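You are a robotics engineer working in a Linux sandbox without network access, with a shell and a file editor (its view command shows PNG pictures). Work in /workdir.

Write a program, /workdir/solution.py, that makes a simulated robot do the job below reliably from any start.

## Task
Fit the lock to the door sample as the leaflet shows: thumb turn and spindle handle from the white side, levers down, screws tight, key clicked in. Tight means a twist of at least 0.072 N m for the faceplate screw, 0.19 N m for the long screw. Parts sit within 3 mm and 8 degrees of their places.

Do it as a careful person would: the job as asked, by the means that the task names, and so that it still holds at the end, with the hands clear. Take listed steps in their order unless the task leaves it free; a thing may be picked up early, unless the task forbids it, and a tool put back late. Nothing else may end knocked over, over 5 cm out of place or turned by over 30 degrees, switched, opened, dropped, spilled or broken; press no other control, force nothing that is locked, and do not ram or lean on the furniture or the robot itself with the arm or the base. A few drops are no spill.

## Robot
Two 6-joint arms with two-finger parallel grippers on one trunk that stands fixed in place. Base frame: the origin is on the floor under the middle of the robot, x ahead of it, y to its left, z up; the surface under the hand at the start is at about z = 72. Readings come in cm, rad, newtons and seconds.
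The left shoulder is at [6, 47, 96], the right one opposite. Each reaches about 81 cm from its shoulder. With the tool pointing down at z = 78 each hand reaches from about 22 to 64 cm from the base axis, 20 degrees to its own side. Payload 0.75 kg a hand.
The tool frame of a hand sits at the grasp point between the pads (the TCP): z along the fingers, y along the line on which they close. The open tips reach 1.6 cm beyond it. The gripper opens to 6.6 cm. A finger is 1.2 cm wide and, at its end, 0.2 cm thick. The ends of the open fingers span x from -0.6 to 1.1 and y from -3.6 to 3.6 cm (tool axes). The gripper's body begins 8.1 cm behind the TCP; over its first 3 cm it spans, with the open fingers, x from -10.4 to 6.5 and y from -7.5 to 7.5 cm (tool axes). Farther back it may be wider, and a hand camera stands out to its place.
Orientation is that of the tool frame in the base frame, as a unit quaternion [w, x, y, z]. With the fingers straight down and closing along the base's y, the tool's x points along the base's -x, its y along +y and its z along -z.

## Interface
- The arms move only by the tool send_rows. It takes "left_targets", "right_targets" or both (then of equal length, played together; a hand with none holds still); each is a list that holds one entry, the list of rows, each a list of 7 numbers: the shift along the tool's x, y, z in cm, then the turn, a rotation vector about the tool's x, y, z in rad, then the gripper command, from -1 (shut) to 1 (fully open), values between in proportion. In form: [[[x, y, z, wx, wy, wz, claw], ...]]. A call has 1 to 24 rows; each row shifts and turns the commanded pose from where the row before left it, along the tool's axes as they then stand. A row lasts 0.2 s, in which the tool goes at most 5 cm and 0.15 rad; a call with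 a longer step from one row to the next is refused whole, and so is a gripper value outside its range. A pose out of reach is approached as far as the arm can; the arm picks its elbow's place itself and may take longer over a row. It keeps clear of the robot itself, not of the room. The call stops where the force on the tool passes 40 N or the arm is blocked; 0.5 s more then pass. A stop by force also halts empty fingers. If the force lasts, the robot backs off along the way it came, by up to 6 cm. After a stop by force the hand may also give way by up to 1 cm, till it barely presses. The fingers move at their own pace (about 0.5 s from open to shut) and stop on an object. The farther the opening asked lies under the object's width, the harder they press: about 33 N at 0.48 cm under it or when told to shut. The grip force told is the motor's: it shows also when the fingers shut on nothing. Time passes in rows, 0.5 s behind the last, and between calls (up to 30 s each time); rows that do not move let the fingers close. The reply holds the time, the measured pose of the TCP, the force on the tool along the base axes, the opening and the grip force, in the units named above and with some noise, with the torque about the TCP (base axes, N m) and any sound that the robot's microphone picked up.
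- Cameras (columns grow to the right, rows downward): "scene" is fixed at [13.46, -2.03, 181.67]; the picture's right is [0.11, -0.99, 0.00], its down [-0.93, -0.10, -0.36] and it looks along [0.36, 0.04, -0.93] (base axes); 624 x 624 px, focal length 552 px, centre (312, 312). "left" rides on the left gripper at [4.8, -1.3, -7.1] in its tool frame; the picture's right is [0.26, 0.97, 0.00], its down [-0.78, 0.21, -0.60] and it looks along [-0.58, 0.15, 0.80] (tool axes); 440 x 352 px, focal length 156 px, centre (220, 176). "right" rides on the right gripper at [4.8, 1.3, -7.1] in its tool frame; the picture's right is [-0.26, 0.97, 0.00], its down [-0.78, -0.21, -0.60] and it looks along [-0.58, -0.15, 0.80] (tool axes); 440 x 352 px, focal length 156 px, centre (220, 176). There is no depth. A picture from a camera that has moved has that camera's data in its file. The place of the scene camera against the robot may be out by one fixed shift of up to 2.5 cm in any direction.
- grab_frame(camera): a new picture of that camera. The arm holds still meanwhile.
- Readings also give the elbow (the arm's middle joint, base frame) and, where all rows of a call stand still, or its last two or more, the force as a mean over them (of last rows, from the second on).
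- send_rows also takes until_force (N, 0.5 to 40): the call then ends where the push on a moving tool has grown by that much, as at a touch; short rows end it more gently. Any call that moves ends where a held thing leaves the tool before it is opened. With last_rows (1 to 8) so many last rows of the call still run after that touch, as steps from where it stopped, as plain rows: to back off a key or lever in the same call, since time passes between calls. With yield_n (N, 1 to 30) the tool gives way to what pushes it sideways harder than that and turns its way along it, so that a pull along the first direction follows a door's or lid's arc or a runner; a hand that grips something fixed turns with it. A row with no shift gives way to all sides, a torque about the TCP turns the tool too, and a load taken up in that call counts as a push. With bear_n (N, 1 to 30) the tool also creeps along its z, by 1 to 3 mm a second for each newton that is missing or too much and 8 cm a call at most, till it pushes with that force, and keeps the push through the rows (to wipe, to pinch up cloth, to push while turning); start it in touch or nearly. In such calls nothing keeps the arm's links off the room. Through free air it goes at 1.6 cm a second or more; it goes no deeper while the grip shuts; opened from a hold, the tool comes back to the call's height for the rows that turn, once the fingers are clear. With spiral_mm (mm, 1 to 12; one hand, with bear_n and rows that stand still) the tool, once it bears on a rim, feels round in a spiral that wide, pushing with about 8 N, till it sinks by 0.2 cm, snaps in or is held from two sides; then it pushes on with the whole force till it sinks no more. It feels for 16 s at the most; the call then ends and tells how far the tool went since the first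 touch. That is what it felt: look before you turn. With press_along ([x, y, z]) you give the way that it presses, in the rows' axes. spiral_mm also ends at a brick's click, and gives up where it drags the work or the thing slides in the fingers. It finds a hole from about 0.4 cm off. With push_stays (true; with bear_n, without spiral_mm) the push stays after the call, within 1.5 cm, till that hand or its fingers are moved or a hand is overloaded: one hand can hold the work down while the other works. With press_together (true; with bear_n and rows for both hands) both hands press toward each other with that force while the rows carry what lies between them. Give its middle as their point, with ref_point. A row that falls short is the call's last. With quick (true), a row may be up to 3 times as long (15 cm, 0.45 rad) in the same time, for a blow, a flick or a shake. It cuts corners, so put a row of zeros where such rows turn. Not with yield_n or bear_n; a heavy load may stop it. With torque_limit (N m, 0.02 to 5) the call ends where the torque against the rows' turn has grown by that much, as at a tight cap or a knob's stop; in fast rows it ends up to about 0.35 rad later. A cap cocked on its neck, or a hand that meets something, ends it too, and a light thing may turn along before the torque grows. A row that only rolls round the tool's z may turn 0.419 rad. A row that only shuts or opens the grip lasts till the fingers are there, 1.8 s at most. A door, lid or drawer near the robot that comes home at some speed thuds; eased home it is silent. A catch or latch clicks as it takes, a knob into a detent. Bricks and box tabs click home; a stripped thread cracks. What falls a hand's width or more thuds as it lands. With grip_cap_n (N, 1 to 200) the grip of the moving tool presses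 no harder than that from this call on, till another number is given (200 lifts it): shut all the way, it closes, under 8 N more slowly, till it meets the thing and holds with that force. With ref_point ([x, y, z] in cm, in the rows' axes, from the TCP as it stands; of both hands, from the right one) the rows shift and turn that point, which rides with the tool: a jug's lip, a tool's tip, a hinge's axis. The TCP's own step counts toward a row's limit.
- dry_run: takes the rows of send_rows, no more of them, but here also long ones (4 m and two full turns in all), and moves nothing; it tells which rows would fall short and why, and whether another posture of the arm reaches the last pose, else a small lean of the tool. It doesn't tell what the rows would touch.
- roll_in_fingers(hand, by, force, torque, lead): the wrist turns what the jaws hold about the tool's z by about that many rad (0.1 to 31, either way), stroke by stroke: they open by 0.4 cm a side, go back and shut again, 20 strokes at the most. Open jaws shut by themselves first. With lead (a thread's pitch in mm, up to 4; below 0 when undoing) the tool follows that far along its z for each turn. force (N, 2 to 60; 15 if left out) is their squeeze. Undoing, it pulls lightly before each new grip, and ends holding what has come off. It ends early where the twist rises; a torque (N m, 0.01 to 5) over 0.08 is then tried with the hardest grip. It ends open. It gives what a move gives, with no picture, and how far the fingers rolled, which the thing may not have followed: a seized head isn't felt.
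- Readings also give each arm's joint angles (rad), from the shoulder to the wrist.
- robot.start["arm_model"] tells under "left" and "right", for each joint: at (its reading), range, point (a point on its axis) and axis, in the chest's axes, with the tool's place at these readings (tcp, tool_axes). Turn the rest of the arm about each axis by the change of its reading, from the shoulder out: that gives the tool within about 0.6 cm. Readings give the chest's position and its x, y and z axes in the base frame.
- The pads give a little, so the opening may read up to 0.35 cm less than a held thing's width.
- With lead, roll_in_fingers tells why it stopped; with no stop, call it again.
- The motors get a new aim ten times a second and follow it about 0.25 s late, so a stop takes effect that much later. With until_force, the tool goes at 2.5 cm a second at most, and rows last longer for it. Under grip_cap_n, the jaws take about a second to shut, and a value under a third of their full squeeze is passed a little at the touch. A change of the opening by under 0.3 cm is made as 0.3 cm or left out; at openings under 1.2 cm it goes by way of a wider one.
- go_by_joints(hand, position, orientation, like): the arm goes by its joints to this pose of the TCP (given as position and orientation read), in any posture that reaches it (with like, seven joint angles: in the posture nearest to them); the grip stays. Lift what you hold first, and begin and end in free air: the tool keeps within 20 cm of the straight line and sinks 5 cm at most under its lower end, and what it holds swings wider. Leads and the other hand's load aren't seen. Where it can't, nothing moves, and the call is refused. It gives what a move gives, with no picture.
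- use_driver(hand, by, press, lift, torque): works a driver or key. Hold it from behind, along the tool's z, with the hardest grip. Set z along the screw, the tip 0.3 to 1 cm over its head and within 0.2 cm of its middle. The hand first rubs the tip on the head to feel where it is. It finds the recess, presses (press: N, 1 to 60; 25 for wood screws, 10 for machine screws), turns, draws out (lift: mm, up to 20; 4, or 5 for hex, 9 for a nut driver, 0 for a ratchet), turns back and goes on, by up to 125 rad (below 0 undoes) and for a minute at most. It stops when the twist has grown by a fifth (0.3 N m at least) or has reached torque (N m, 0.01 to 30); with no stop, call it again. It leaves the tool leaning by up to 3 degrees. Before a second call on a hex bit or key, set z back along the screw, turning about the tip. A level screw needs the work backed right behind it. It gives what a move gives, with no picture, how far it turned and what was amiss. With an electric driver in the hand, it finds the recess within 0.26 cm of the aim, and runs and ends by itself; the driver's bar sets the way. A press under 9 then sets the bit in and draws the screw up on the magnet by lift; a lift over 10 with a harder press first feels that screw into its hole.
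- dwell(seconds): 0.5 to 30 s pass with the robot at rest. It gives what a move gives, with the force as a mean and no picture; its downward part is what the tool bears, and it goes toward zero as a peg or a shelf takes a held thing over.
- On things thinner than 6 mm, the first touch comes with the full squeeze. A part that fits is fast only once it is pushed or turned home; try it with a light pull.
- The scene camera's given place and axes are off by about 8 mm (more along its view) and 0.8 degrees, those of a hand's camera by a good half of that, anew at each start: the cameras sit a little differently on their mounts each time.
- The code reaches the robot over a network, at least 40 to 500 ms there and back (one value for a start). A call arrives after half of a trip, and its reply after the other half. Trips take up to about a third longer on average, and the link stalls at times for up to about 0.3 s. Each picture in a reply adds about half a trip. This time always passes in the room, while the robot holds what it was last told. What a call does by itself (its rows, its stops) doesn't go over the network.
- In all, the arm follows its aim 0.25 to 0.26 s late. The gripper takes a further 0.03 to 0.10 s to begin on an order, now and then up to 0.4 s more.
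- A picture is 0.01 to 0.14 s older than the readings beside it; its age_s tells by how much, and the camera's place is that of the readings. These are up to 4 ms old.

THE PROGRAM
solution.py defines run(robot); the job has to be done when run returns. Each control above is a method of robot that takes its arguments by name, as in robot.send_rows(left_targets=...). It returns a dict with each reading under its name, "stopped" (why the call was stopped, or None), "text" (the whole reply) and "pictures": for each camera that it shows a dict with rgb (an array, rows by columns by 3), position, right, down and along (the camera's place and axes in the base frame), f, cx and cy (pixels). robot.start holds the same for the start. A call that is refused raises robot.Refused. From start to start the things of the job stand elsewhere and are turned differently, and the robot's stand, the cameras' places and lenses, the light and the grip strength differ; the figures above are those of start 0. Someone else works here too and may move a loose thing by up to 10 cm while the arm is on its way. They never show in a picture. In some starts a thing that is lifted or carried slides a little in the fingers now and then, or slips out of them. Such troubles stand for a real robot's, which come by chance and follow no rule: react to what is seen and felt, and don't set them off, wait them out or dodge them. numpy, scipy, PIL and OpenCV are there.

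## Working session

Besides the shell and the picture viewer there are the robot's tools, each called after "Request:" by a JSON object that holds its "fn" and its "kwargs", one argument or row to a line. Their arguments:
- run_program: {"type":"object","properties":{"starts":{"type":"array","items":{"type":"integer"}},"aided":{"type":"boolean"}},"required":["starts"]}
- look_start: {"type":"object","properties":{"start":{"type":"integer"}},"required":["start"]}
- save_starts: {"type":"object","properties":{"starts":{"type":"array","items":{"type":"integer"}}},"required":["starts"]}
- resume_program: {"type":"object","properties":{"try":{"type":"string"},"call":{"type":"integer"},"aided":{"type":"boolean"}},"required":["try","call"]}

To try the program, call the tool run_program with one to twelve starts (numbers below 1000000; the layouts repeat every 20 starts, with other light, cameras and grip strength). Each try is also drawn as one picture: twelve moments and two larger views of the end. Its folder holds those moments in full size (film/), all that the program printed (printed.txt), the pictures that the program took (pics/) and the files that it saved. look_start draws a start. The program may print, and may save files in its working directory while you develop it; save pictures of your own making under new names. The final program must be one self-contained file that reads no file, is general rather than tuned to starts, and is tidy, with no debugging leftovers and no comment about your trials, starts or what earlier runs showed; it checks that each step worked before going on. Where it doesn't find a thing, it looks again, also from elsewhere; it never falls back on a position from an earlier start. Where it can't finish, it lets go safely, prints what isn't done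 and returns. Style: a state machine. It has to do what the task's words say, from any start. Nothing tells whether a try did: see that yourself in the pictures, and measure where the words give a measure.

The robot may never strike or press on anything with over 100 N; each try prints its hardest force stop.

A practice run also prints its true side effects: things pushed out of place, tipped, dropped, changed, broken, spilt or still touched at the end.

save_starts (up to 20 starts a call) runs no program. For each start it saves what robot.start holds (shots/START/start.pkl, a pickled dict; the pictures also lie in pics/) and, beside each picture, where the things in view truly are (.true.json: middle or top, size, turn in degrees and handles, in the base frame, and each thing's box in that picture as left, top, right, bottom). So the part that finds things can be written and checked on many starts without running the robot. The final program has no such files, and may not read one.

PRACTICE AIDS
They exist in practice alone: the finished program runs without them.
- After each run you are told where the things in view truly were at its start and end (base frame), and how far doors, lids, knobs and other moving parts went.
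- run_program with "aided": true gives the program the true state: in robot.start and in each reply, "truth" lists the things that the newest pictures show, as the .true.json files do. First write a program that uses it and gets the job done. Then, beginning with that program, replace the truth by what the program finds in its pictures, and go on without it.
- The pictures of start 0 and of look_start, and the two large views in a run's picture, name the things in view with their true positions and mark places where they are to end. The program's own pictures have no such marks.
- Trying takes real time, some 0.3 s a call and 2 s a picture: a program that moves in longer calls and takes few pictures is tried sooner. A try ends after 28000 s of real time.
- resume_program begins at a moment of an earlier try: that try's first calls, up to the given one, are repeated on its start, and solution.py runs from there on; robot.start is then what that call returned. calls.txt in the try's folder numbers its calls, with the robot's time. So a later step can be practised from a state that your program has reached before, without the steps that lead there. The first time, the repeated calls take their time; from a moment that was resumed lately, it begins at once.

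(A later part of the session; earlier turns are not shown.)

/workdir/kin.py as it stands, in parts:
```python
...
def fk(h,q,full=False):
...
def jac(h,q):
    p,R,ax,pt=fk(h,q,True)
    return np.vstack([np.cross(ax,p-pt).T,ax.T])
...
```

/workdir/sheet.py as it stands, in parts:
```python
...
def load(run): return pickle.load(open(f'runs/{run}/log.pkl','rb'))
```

View /workdir/v/a.png

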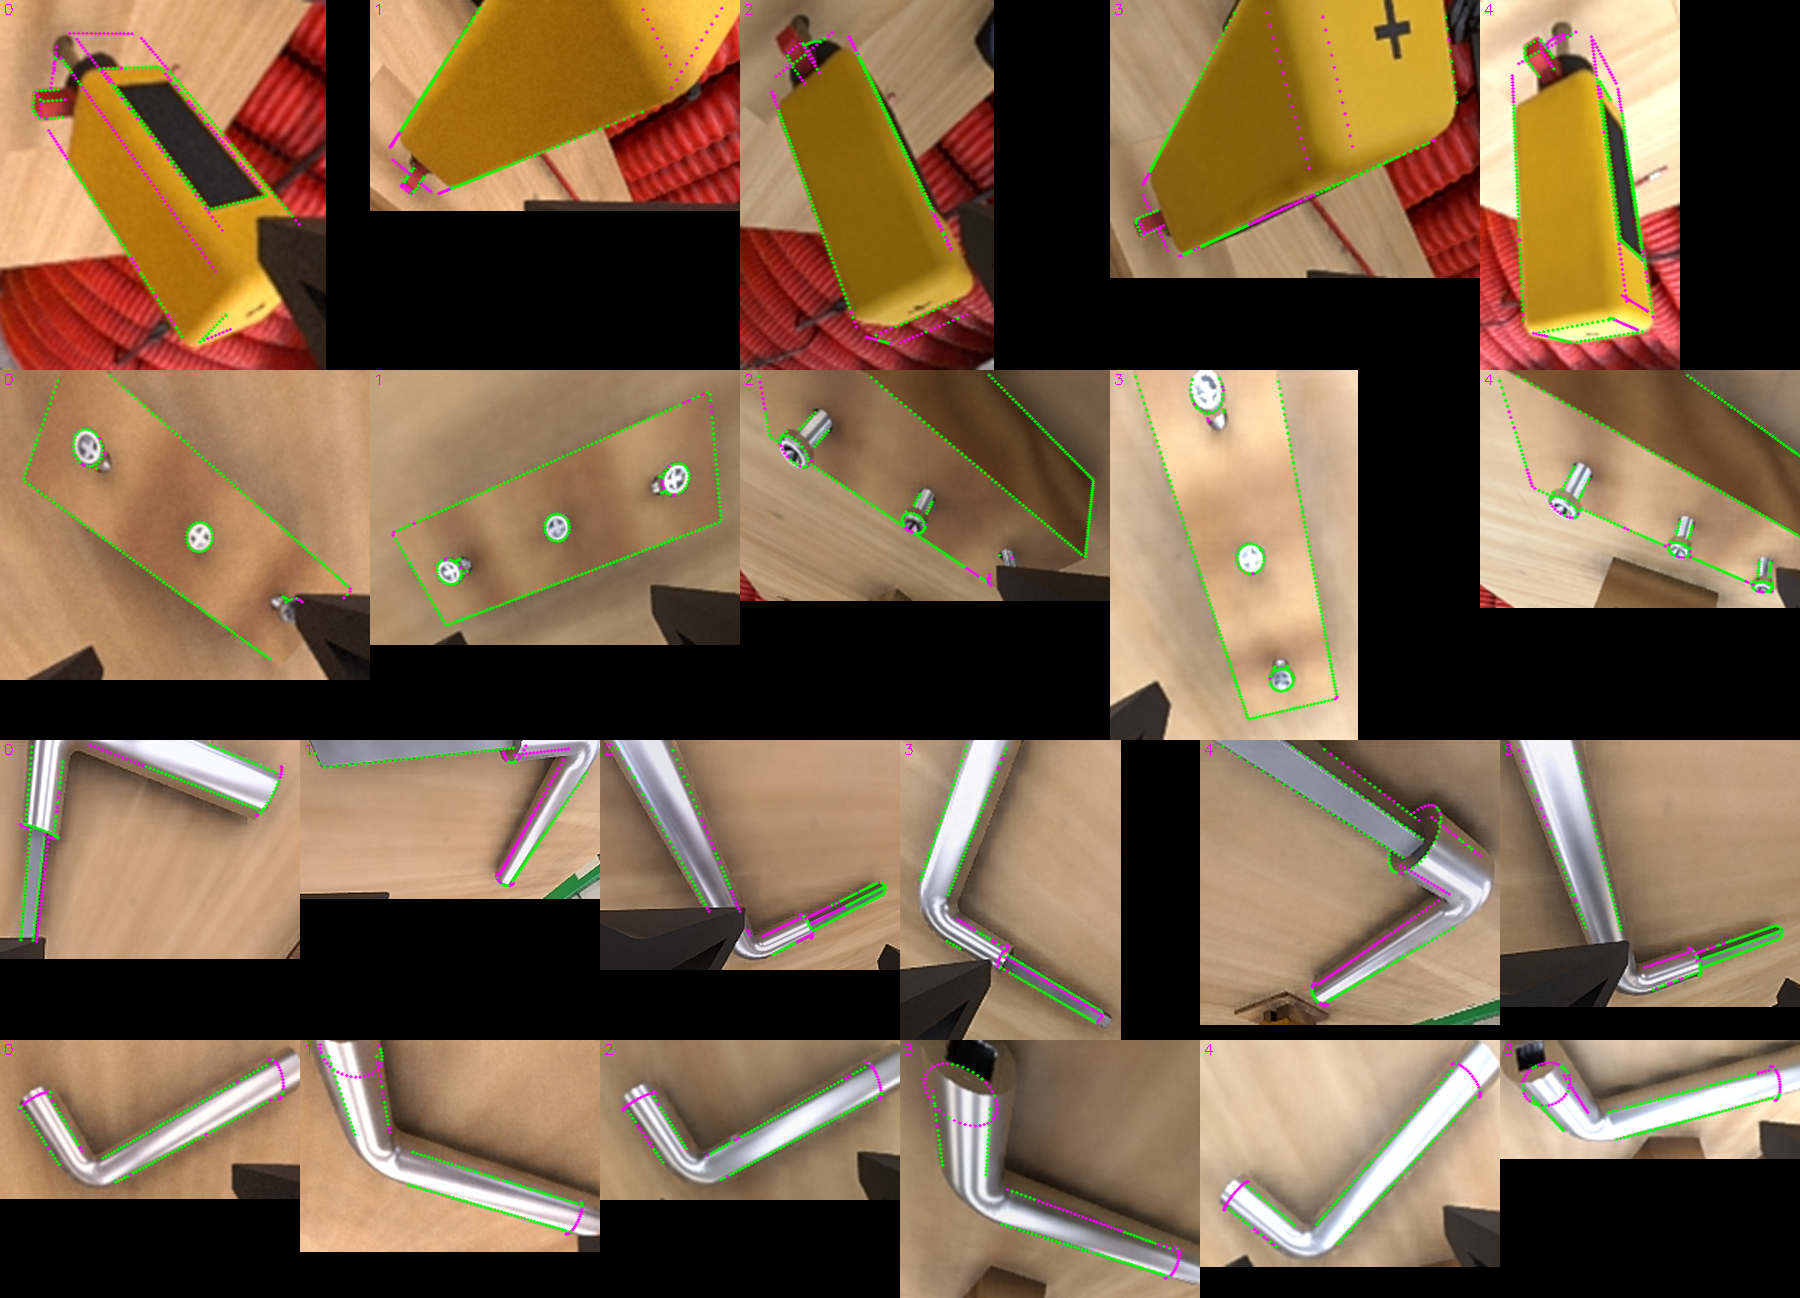

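```bash
cd /workdir && cat > t10.py <<'EOF'
from mdl import *
def grav(h,q):
    p,R,ax,pt=kin.fk(h,q,True)
    ms=[(0.8,(pt[1]+pt[2])/2,1),(0.75,(pt[2]+pt[3])/2,2),(0.75,pt[3]+R[:,2]*9,5)]
    return np.array([sum(m*np.cross(c-pt[j],[0,0,-9.81])@ax[j]/100 for m,c,k in ms if k>=j) for j in range(6)])
for r in('005_start0','006_start0','008_start0','008_start11','008_start18'):
    try: L=load(r)['log']
    except Exception as e: print(r,e); continue
    for h in('left','right'):
        S=[l for l in L if l['h']==h]
        if len(S)<8: continue
        lag=np.array([l['q']-l['qc'] for l in S]); tau=np.array([kin.jac(h,l['q']).T@np.r_[np.array(l['F'])/100,l['T']] for l in S]); G=np.array([grav(h,l['q']) for l in S])
        dq=np.diff([l['q'] for l in S],axis=0,prepend=[S[0]['q']])
        print(r,h,len(S))
        for j in range(6):
            ok=np.abs(lag[:,j])<.06
            A=np.c_[lag[ok,j],G[ok,j]]; k=np.linalg.lstsq(A,tau[ok,j],rcond=None)[0]; 
            m=ok&(np.abs(dq[:,j])>.02); B=np.c_[np.sign(dq[m,j]),G[m,j],np.ones(m.sum()),np.sign(dq[m,j])*np.abs(G[m,j])]; c=np.linalg.lstsq(B,lag[m,j]*1000,rcond=None)[0]
            print('  j',j,'K,g',k.round(2),'res %.3f'%np.std(A@k-tau[ok,j]),'| lag: dir,grav,const,dir*g',c.round(1),'res %.1f'%np.std(B@c-lag[m,j]*1000),m.sum())
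EOF
python3 t10.py
```

```text
005_start0 left 302
  j 0 K,g [23.07  0.  ] res 0.319 | lag: dir,grav,const,dir*g [-0.2  0.   0.9  0. ] res 2.8 11
  j 1 K,g [73.97 -0.08] res 0.529 | lag: dir,grav,const,dir*g [-15.6   5.2 -22.9   0.1] res 1.3 12
  j 2 K,g [146.81   0.08] res 0.953 | lag: dir,grav,const,dir*g [ 50.2 -18.7  58.3 -15.6] res 6.3 13
  j 3 K,g [1.35 0.29] res 0.072 | lag: dir,grav,const,dir*g [-8.9 12.2  3.5 16.1] res 3.9 13
  j 4 K,g [50.04 -0.57] res 0.584 | lag: dir,grav,const,dir*g [-2.6 16.  -0.4 -7. ] res 4.9 12
  j 5 K,g [1.32 0.  ] res 0.034 | lag: dir,grav,const,dir*g [-2.9  0.   2.5  0. ] res 5.8 14
005_start0 right 13
  j 0 K,g [86.29  0.  ] res 0.592 | lag: dir,grav,const,dir*g [ 0.   0.  -0.1  0. ] res 1.8 10
  j 1 K,g [2.01 0.09] res 0.405 | lag: dir,grav,const,dir*g [ -4.5   3.1 -14.1  -1.8] res 1.8 11
  j 2 K,g [215.52   0.03] res 0.814 | lag: dir,grav,const,dir*g [ 57.9 -26.7  94.2 -19.3] res 2.9 12
  j 3 K,g [-2.07  0.21] res 0.178 | lag: dir,grav,const,dir*g [-4.9 -4.2  1.4 -1.6] res 3.0 11
  j 4 K,g [-43.34   0.63] res 1.764 | lag: dir,grav,const,dir*g [-5.   6.7  2.9 -3.8] res 2.4 12
  j 5 K,g [-4.490e+00  6.122e+13] res 0.025 | lag: dir,grav,const,dir*g [-5.2 -0.   0.6  0. ] res 3.6 11
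006_start0 left 80
  j 0 K,g [-1.77  0.  ] res 0.299 | lag: dir,grav,const,dir*g [ -2.5   0.  -16.9   0. ] res 0.9 8
  j 1 K,g [-112.95   -0.03] res 0.572 | lag: dir,grav,const,dir*g [0. 0. 0. 0.] res nan 0
  j 2 K,g [197.07   0.19] res 1.128 | lag: dir,grav,const,dir*g [0. 0. 0. 0.] res nan 0
  j 3 K,g [-0.32  0.87] res 0.088 | lag: dir,grav,const,dir*g [0. 0. 0. 0.] res nan 0
  j 4 K,g [-291.11    9.21] res 0.771 | lag: dir,grav,const,dir*g [0. 0. 0. 0.] res nan 0
  j 5 K,g [1.06 0.  ] res 0.024 | lag: dir,grav,const,dir*g [0. 0. 0. 0.] res nan 0
008_start0 left 38
  j 0 K,g [6.71 0.  ] res 0.605 | lag: dir,grav,const,dir*g [-0.4  0.  -1.8  0. ] res 3.8 19
  j 1 K,g [34.69 -0.01] res 0.742 | lag: dir,grav,const,dir*g [-3.3  1.4 -0.1 -1.5] res 2.6 27
  j 2 K,g [154.78  -0.11] res 1.124 | lag: dir,grav,const,dir*g [-15.7  -0.3   2.7   2.7] res 5.1 18
  j 3 K,g [-3.4   0.01] res 0.201 | lag: dir,grav,const,dir*g [-4.5 13.8 14.3  7.9] res 8.2 15
  j 4 K,g [-23.54  -0.55] res 1.052 | lag: dir,grav,const,dir*g [-5.9 -1.6  0.2  6.9] res 4.3 18
  j 5 K,g [0.03 0.  ] res 0.032 | lag: dir,grav,const,dir*g [-4.2  0.  -6.6 -0. ] res 6.3 20
008_start0 right 38
  j 0 K,g [-2.49  0.  ] res 0.701 | lag: dir,grav,const,dir*g [-0.6  0.  -3.2  0. ] res 4.1 16
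  j 1 K,g [18.87 -0.  ] res 0.704 | lag: dir,grav,const,dir*g [-9.4  2.2 -6.2 -0.7] res 4.2 27
  j 2 K,g [126.83  -0.07] res 1.491 | lag: dir,grav,const,dir*g [-39.8  -8.8  32.1   9.5] res 4.6 18
  j 3 K,g [-0.77  0.33] res 0.149 | lag: dir,grav,const,dir*g [ -2.9  11.1  12.9 -11.1] res 7.3 13
  j 4 K,g [ 9.94 -0.63] res 1.261 | lag: dir,grav,const,dir*g [-3.9 17.3 -2.2 -5.9] res 3.3 17
  j 5 K,g [-0.06 -0.  ] res 0.037 | lag: dir,grav,const,dir*g [-4.4  0.  -6.9 -0. ] res 7.1 18
008_start11 left 38
  j 0 K,g [8.08 0.  ] res 0.452 | lag: dir,grav,const,dir*g [-1.1  0.  -0.9  0. ] res 3.1 19
  j 1 K,g [43.67 -0.02] res 0.693 | lag: dir,grav,const,dir*g [-6.1  3.  -8.2 -1.2] res 4.5 28
  j 2 K,g [130.22   0.15] res 1.050 | lag: dir,grav,const,dir*g [ 3.6  1.5 -8.  -3.2] res 5.4 19
  j 3 K,g [0.59 0.16] res 0.170 | lag: dir,grav,const,dir*g [-7.2 19.8 10.6 13.3] res 9.5 15
  j 4 K,g [-16.41  -0.04] res 0.908 | lag: dir,grav,const,dir*g [-3.3 -1.   3.4 -4.3] res 4.8 18
  j 5 K,g [-0.92 -0.  ] res 0.043 | lag: dir,grav,const,dir*g [-6.   0.  -3.5 -0. ] res 6.7 20
008_start11 right 41
  j 0 K,g [6.25 0.  ] res 0.683 | lag: dir,grav,const,dir*g [-0.9  0.  -2.1  0. ] res 4.1 18
  j 1 K,g [32.38 -0.01] res 0.742 | lag: dir,grav,const,dir*g [-0.   2.8 -6.6 -2.2] res 4.8 32
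  j 2 K,g [66.94  0.03] res 1.617 | lag: dir,grav,const,dir*g [-27.5  -3.5   8.6   7. ] res 9.5 21
  j 3 K,g [-0.85  0.26] res 0.142 | lag: dir,grav,const,dir*g [-4.6 29.5 11.5  0. ] res 6.9 14
  j 4 K,g [20.59 -0.84] res 1.241 | lag: dir,grav,const,dir*g [-2.4 10.7  0.3 -0.7] res 5.3 18
  j 5 K,g [-0.47  0.  ] res 0.043 | lag: dir,grav,const,dir*g [-8.2 -0.  -6.6 -0. ] res 9.8 21
008_start18 left 39
  j 0 K,g [10.5  0. ] res 0.679 | lag: dir,grav,const,dir*g [ 1.4  0.  -4.2  0. ] res 6.5 20
  j 1 K,g [10.52  0.01] res 0.899 | lag: dir,grav,const,dir*g [-12.4   2.1  -6.4  -0. ] res 7.8 30
  j 2 K,g [48.41  0.05] res 1.545 | lag: dir,grav,const,dir*g [ -7.7  17.7 -52.6   0.7] res 11.5 24
  j 3 K,g [-1.4   0.08] res 0.242 | lag: dir,grav,const,dir*g [-5.1 32.8 13.3 23.6] res 11.5 17
  j 4 K,g [-25.4   -0.09] res 1.230 | lag: dir,grav,const,dir*g [-4.2 -8.6  0.1  3.6] res 6.4 20
  j 5 K,g [ 0.06 -0.  ] res 0.040 | lag: dir,grav,const,dir*g [-0.9  0.  -9.3 -0. ] res 13.2 23
008_start18 right 41
  j 0 K,g [-10.35   0.  ] res 0.505 | lag: dir,grav,const,dir*g [ 0.1  0.  -0.3  0. ] res 4.0 19
  j 1 K,g [25.28 -0.01] res 0.767 | lag: dir,grav,const,dir*g [-0.7  1.   3.3 -1.7] res 7.1 29
  j 2 K,g [76.79  0.04] res 1.156 | lag: dir,grav,const,dir*g [ -2.8   3.8 -11.9  -1.7] res 5.4 17
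  j 3 K,g [-0.65  0.12] res 0.125 | lag: dir,grav,const,dir*g [  2.1  19.    9.3 -26.5] res 8.1 16
  j 4 K,g [-35.89   0.01] res 0.905 | lag: dir,grav,const,dir*g [-5.   6.1  2.1 -0.5] res 5.0 19
  j 5 K,g [ 0.86 -0.  ] res 0.036 | lag: dir,grav,const,dir*g [-3.2  0.  -5.4  0. ] res 10.3 20
numpy/_core/_methods.py:222: RuntimeWarning: Degrees of freedom <= 0 for slice
  ret = _var(a, axis=axis, dtype=dtype, out=out, ddof=ddof,
numpy/_core/_methods.py:180: RuntimeWarning: invalid value encountered in divide
  arrmean = um.true_divide(arrmean, div, out=arrmean,
numpy/_core/_methods.py:214: RuntimeWarning: invalid value encountered in scalar divide
  ret = ret.dtype.type(ret / rcount)
```

```bash
cd /workdir && ls -la . src && cat src/10_geometry.py src/20_shape.py
```

```text
.:
total 132
drwxr-xr-x  8 agent agent  4096 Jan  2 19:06 .
drwxr-xr-x 22 root  root   4096 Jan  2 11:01 ..
-rw-r--r--  1 agent agent  5134 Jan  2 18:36 bot.py
-rw-r--r--  1 agent agent  2797 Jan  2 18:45 dev.py
-rw-r--r--  1 agent agent  2578 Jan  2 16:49 kin.py
-rw-r--r--  1 agent agent  1488 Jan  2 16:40 lib0.py
-rw-r--r--  1 agent agent  2490 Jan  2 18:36 main.py
-rw-r--r--  1 agent agent  7110 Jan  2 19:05 mdl.py
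-rw-r--r--  1 agent agent   710 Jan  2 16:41 mont.py
drwxr-xr-x  2 agent agent  4096 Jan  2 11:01 pics
drwxr-xr-x 11 agent agent  4096 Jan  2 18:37 runs
-rw-r--r--  1 agent agent   677 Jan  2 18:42 sheet.py
drwxr-xr-x 22 agent agent  4096 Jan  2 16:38 shots
-rw-r--r--  1 agent agent 10202 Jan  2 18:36 solution.py
drwxr-xr-x  2 agent agent  4096 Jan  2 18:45 src
drwxr-xr-x  3 agent agent  4096 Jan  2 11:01 start0
-rw-r--r--  1 agent agent  1166 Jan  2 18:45 t1.py
-rw-r--r--  1 agent agent  1260 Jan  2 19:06 t10.py
-rw-r--r--  1 agent agent   569 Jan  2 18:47 t2.py
-rw-r--r--  1 agent agent   906 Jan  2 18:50 t3.py
-rw-r--r--  1 agent agent   422 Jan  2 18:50 t4.py
-rw-r--r--  1 agent agent   712 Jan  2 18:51 t5.py
-rw-r--r--  1 agent agent  1518 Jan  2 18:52 t6.py
-rw-r--r--  1 agent agent  2651 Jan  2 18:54 t7.py
-rw-r--r--  1 agent agent  1086 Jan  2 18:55 t8.py
-rw-r--r--  1 agent agent  1299 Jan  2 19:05 t9.py
-rw-r--r--  1 agent agent   620 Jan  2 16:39 t_mont.py
drwxr-xr-x  2 agent agent  4096 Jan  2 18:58 v

src:
total 32
drwxr-xr-x 2 agent agent  4096 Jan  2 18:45 .
drwxr-xr-x 8 agent agent  4096 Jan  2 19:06 ..
-rw-r--r-- 1 agent agent  2377 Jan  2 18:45 10_geometry.py
-rw-r--r-- 1 agent agent  7493 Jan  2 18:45 20_shape.py
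-rw-r--r-- 1 agent agent 11296 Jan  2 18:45 40_vision.py
import cv2
import numpy as np
from scipy.optimize import least_squares
from scipy.spatial.transform import Rotation

# ----------------------------------------------------------------------------
# Geometry. Lengths are in cm, poses are 4 x 4 matrices.
# ----------------------------------------------------------------------------

X, Y, Z = np.eye(3)
DEG = np.pi / 180
BENCH = 72.0


def unit(v):
    v = np.asarray(v, float)
    return v / np.maximum(np.linalg.norm(v, axis=-1, keepdims=True), 1e-9)


def turn(vector):
    """The rotation matrix of a rotation vector."""
    return cv2.Rodrigues(np.array(vector, float))[0]


def turn_vector(matrix):
    return Rotation.from_matrix(matrix).as_rotvec()


def pose(position=(0, 0, 0), rotation=None):
    result = np.eye(4)
    result[:3, 3] = position
    if rotation is not None:
        result[:3, :3] = rotation
    return result


def inverse(p):
    return pose(-p[:3, :3].T @ p[:3, 3], p[:3, :3].T)


def place(p, points):
    return np.asarray(points, float) @ p[:3, :3].T + p[:3, 3]


def axes(z, x):
    """The rotation whose z is along z and whose x is as near to x as that allows."""
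    z = unit(z)
    x = unit(np.asarray(x, float) - z * np.dot(x, z))
    return np.column_stack([x, np.cross(z, x), z])


def nudged(p, step):
    """The pose shifted by step[:3] and turned about its own origin by step[3:]."""
    return pose(p[:3, 3] + step[:3], turn(step[3:]) @ p[:3, :3])


def shifted(p, shift):
    return pose(p[:3, 3] + shift, p[:3, :3])


def difference(a, b):
    """The step that takes pose b to pose a."""
    return np.r_[a[:3, 3] - b[:3, 3], turn_vector(a[:3, :3] @ b[:3, :3].T)]


def heading(p):
    return np.arctan2(p[1, 0], p[0, 0])


def cross_matrix(v):
    return np.array([[0, -v[2], v[1]], [v[2], 0, -v[0]], [-v[1], v[0], 0]])


def carry(lever):
    """Maps a step at one point of a body to the step at the point `lever` away."""
    result = np.eye(6)
    result[:3, 3:] = -cross_matrix(lever)
    return result


def doubt(shift, angle, rotation=None, lever=(0, 0, 0)):
    """Covariance of a step: cm and degrees along given axes, at `lever` from the pivot."""
    basis = np.diag(np.r_[np.ones(3) * shift, np.ones(3) * angle * DEG] + 1e-5)
    if rotation is not None:
        basis = np.kron(np.eye(2), rotation) @ basis
    basis = carry(lever) @ basis
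    return basis @ basis.T


# ----------------------------------------------------------------------------
# Shapes: the edges that a camera sees of a thing, and the solids that hide them.
# ----------------------------------------------------------------------------

# What changes across an edge, from inside to outside, in (light, red - blue, red - green).
ANY, DARK, GREY, WARM, RED, BRIGHT = range(6)
CUES = np.array([[0, 0, 0], [1, 0, 0], [0, 1, 0], [0, -1, 0], [0, 0, -1], [-1, 0, 0]], np.float32)


class Shape:
    STEP = 0.2

    def __init__(self):
        self.marks = np.zeros((0, 18))   # point, tangent, two face normals, outward, cue, weight, length
        self.rods = np.zeros((0, 10))    # centre, tangent, radius, cue, weight, length
        self.solids = []                 # (pose, half sizes, is it round about its z)

    def mark(self, points, tangents, faces, outward, cue, weight, length):
        rows = np.zeros((len(points), 18))
        for i, part in enumerate((points, tangents, faces[0], faces[1], outward)):
            rows[:, 3 * i:3 * i + 3] = part
        rows[:, 15:] = cue, weight, length
        self.marks = np.vstack([self.marks, rows])

    def spaced(self, a, b):
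        a, b = np.array(a, float), np.array(b, float)
        length = np.linalg.norm(b - a)
        count = max(2, int(length / self.STEP + 0.3))
        return a + (np.arange(count)[:, None] + 0.5) / count * (b - a), unit(b - a), length / count

    def edge(self, a, b, face, other, cue=ANY, weight=1.0):
        """A straight edge between two faces."""
        points, tangent, length = self.spaced(a, b)
        self.mark(points, tangent, (face, other), unit(np.add(face, other)), cue, weight, length)

    def border(self, a, b, face, outward, cue=ANY, weight=1.0):
        """A straight border of a patch or hole that lies in a face."""
        points, tangent, length = self.spaced(a, b)
        self.mark(points, tangent, (face, face), outward, cue, weight, length)

    def outline(self, corners, face, cue=ANY, weight=1.0, closed=True):
        corners = np.array(corners, float)
        for a, b in list(zip(corners, np.roll(corners, -1, 0)))[:None if closed else -1]:
            outward = unit(np.cross(b - a, face))
            self.border(a, b, face, outward * np.sign(outward @ (a - corners.mean(0))), cue, weight)

    def ring(self, centre, face, radius, cue=DARK, weight=1.0, rim=False, arc=np.pi):
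        """A round hole in a face or, with rim, the rim of a round end; arc counts from x."""
        frame = axes(face, X if abs(face[0]) < 0.9 else Y)
        count = max(12, int(2 * arc * radius / self.STEP * 1.5))
        angles = ((np.arange(count) + 0.5) / count * 2 - 1) * arc
        outward = np.outer(np.cos(angles), frame[:, 0]) + np.outer(np.sin(angles), frame[:, 1])
        self.mark(np.add(centre, radius * outward), np.cross(face, outward),
                  (face, outward if rim else face), unit(outward + face) if rim else outward,
                  cue, weight, 2 * arc * radius / count)

    def box(self, low, high):
        low, high = np.minimum(low, high), np.maximum(low, high)
        self.solids.append((pose((low + high) / 2), (high - low) / 2, False))

    def block(self, low, high, cue=ANY, weight=1.0, without=(), rounding=0.0):
        """A box with its edges, but for those of the faces whose normals are in `without`."""
        low, high = np.minimum(low, high), np.maximum(low, high)
        self.box(low + 0.3 * rounding, high - 0.3 * rounding)
        low, high = low + rounding, high - rounding
        for along in range(3):
            i, j = (along + 1) % 3, (along + 2) % 3
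            for si, sj in ((-1, -1), (-1, 1), (1, -1), (1, 1)):
                faces = si * np.eye(3)[i], sj * np.eye(3)[j]
                if any(face @ normal > 0.5 for face in faces for normal in without):
                    continue
                a = np.where(faces[0] + faces[1] > 0, high, low)
                b = np.where(np.eye(3)[along] > 0, high, a)
                if rounding:
                    self.rod(a, b, rounding, cue, weight, solid=False)
                else:
                    self.edge(a, b, *faces, cue, weight)

    def rod(self, a, b, radius, cue=ANY, weight=1.0, solid=True):
        """A round bar, whose outline depends on where it is seen from."""
        points, tangent, length = self.spaced(a, b)
        rows = np.zeros((len(points), 10))
        rows[:, :3], rows[:, 3:6], rows[:, 6:] = points, tangent, (radius, cue, weight, length)
        self.rods = np.vstack([self.rods, rows])
        if solid:
            frame = axes(tangent, X if abs(tangent[0]) < 0.9 else Y)
            half = np.array([radius, radius, length * len(points) / 2])
            self.solids.append((pose(points.mean(0), frame), half, True))

    def joined(self, other, where):
        """This shape together with another that sits at a pose in it."""
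        result, marks, rods = Shape(), other.marks.copy(), other.rods.copy()
        for rows, vectors in ((marks, 5), (rods, 2)):
            for i in range(vectors):
                rows[:, 3 * i:3 * i + 3] = rows[:, 3 * i:3 * i + 3] @ where[:3, :3].T
            rows[:, :3] += where[:3, 3]
        result.marks, result.rods = np.vstack([self.marks, marks]), np.vstack([self.rods, rods])
        result.solids = self.solids + other.solids_at(where)
        return result

    def solids_at(self, where):
        return [(where @ frame, half, is_round) for frame, half, is_round in self.solids]

    def edges_from(self, eye):
        """Rows of point, tangent, outward, cue, weight, length; and which of them face the eye."""
        m, r = self.marks, self.rods
        view = unit(eye - m[:, :3])
        one, two = (view * m[:, 6:9]).sum(1), (view * m[:, 9:12]).sum(1)
        flat = (m[:, 6:9] == m[:, 9:12]).all(1)
        crease = ~flat & (np.minimum(one, two) > 0.05)
        rows = [np.column_stack([m[:, :6], m[:, 12:15], np.where(crease, ANY, m[:, 15]),
                                 m[:, 16] * np.where(crease, 0.4, 1.0), m[:, 17]])]
        facing = [np.maximum(one, two) > np.where(flat, 0.2, 0.03)]
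        across = eye - r[:, :3]
        across -= r[:, 3:6] * (across * r[:, 3:6]).sum(1, keepdims=True)
        lean = np.minimum(r[:, 6:7] / (np.linalg.norm(across, axis=1, keepdims=True) + 1e-9), 1.0)
        for side in (-1, 1):
            outward = lean * unit(across) + side * np.sqrt(1 - lean ** 2) * np.cross(r[:, 3:6], unit(across))
            rows.append(np.column_stack([r[:, :3] + r[:, 6:7] * outward, r[:, 3:6], outward, r[:, 7:]]))
            facing.append(lean[:, 0] < 0.8)
        return np.vstack(rows), np.concatenate(facing)


def hidden(eye, points, solids, inset=0.02):
    """Which of the points lie behind one of the solids."""
    result = np.zeros(len(points), bool)
    for frame, half, is_round in solids:
        half = half - inset
        start = (eye - frame[:3, 3]) @ frame[:3, :3]
        ray = (points - eye) @ frame[:3, :3] + 1e-12
        first, last = (-half - start) / ray, (half - start) / ray
        enter, leave = np.minimum(first, last).max(1), np.maximum(first, last).min(1)
        if is_round:
            a, b = (ray[:, :2] ** 2).sum(1), ray[:, :2] @ start[:2]
            root = np.sqrt(np.maximum(b * b - a * (start[:2] @ start[:2] - half[0] ** 2), 0))
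            enter, leave = np.maximum(enter, (-b - root) / a), np.minimum(leave, (root - b) / a)
        result |= np.maximum(enter, 0) < np.minimum(leave, 1)
    return result
```

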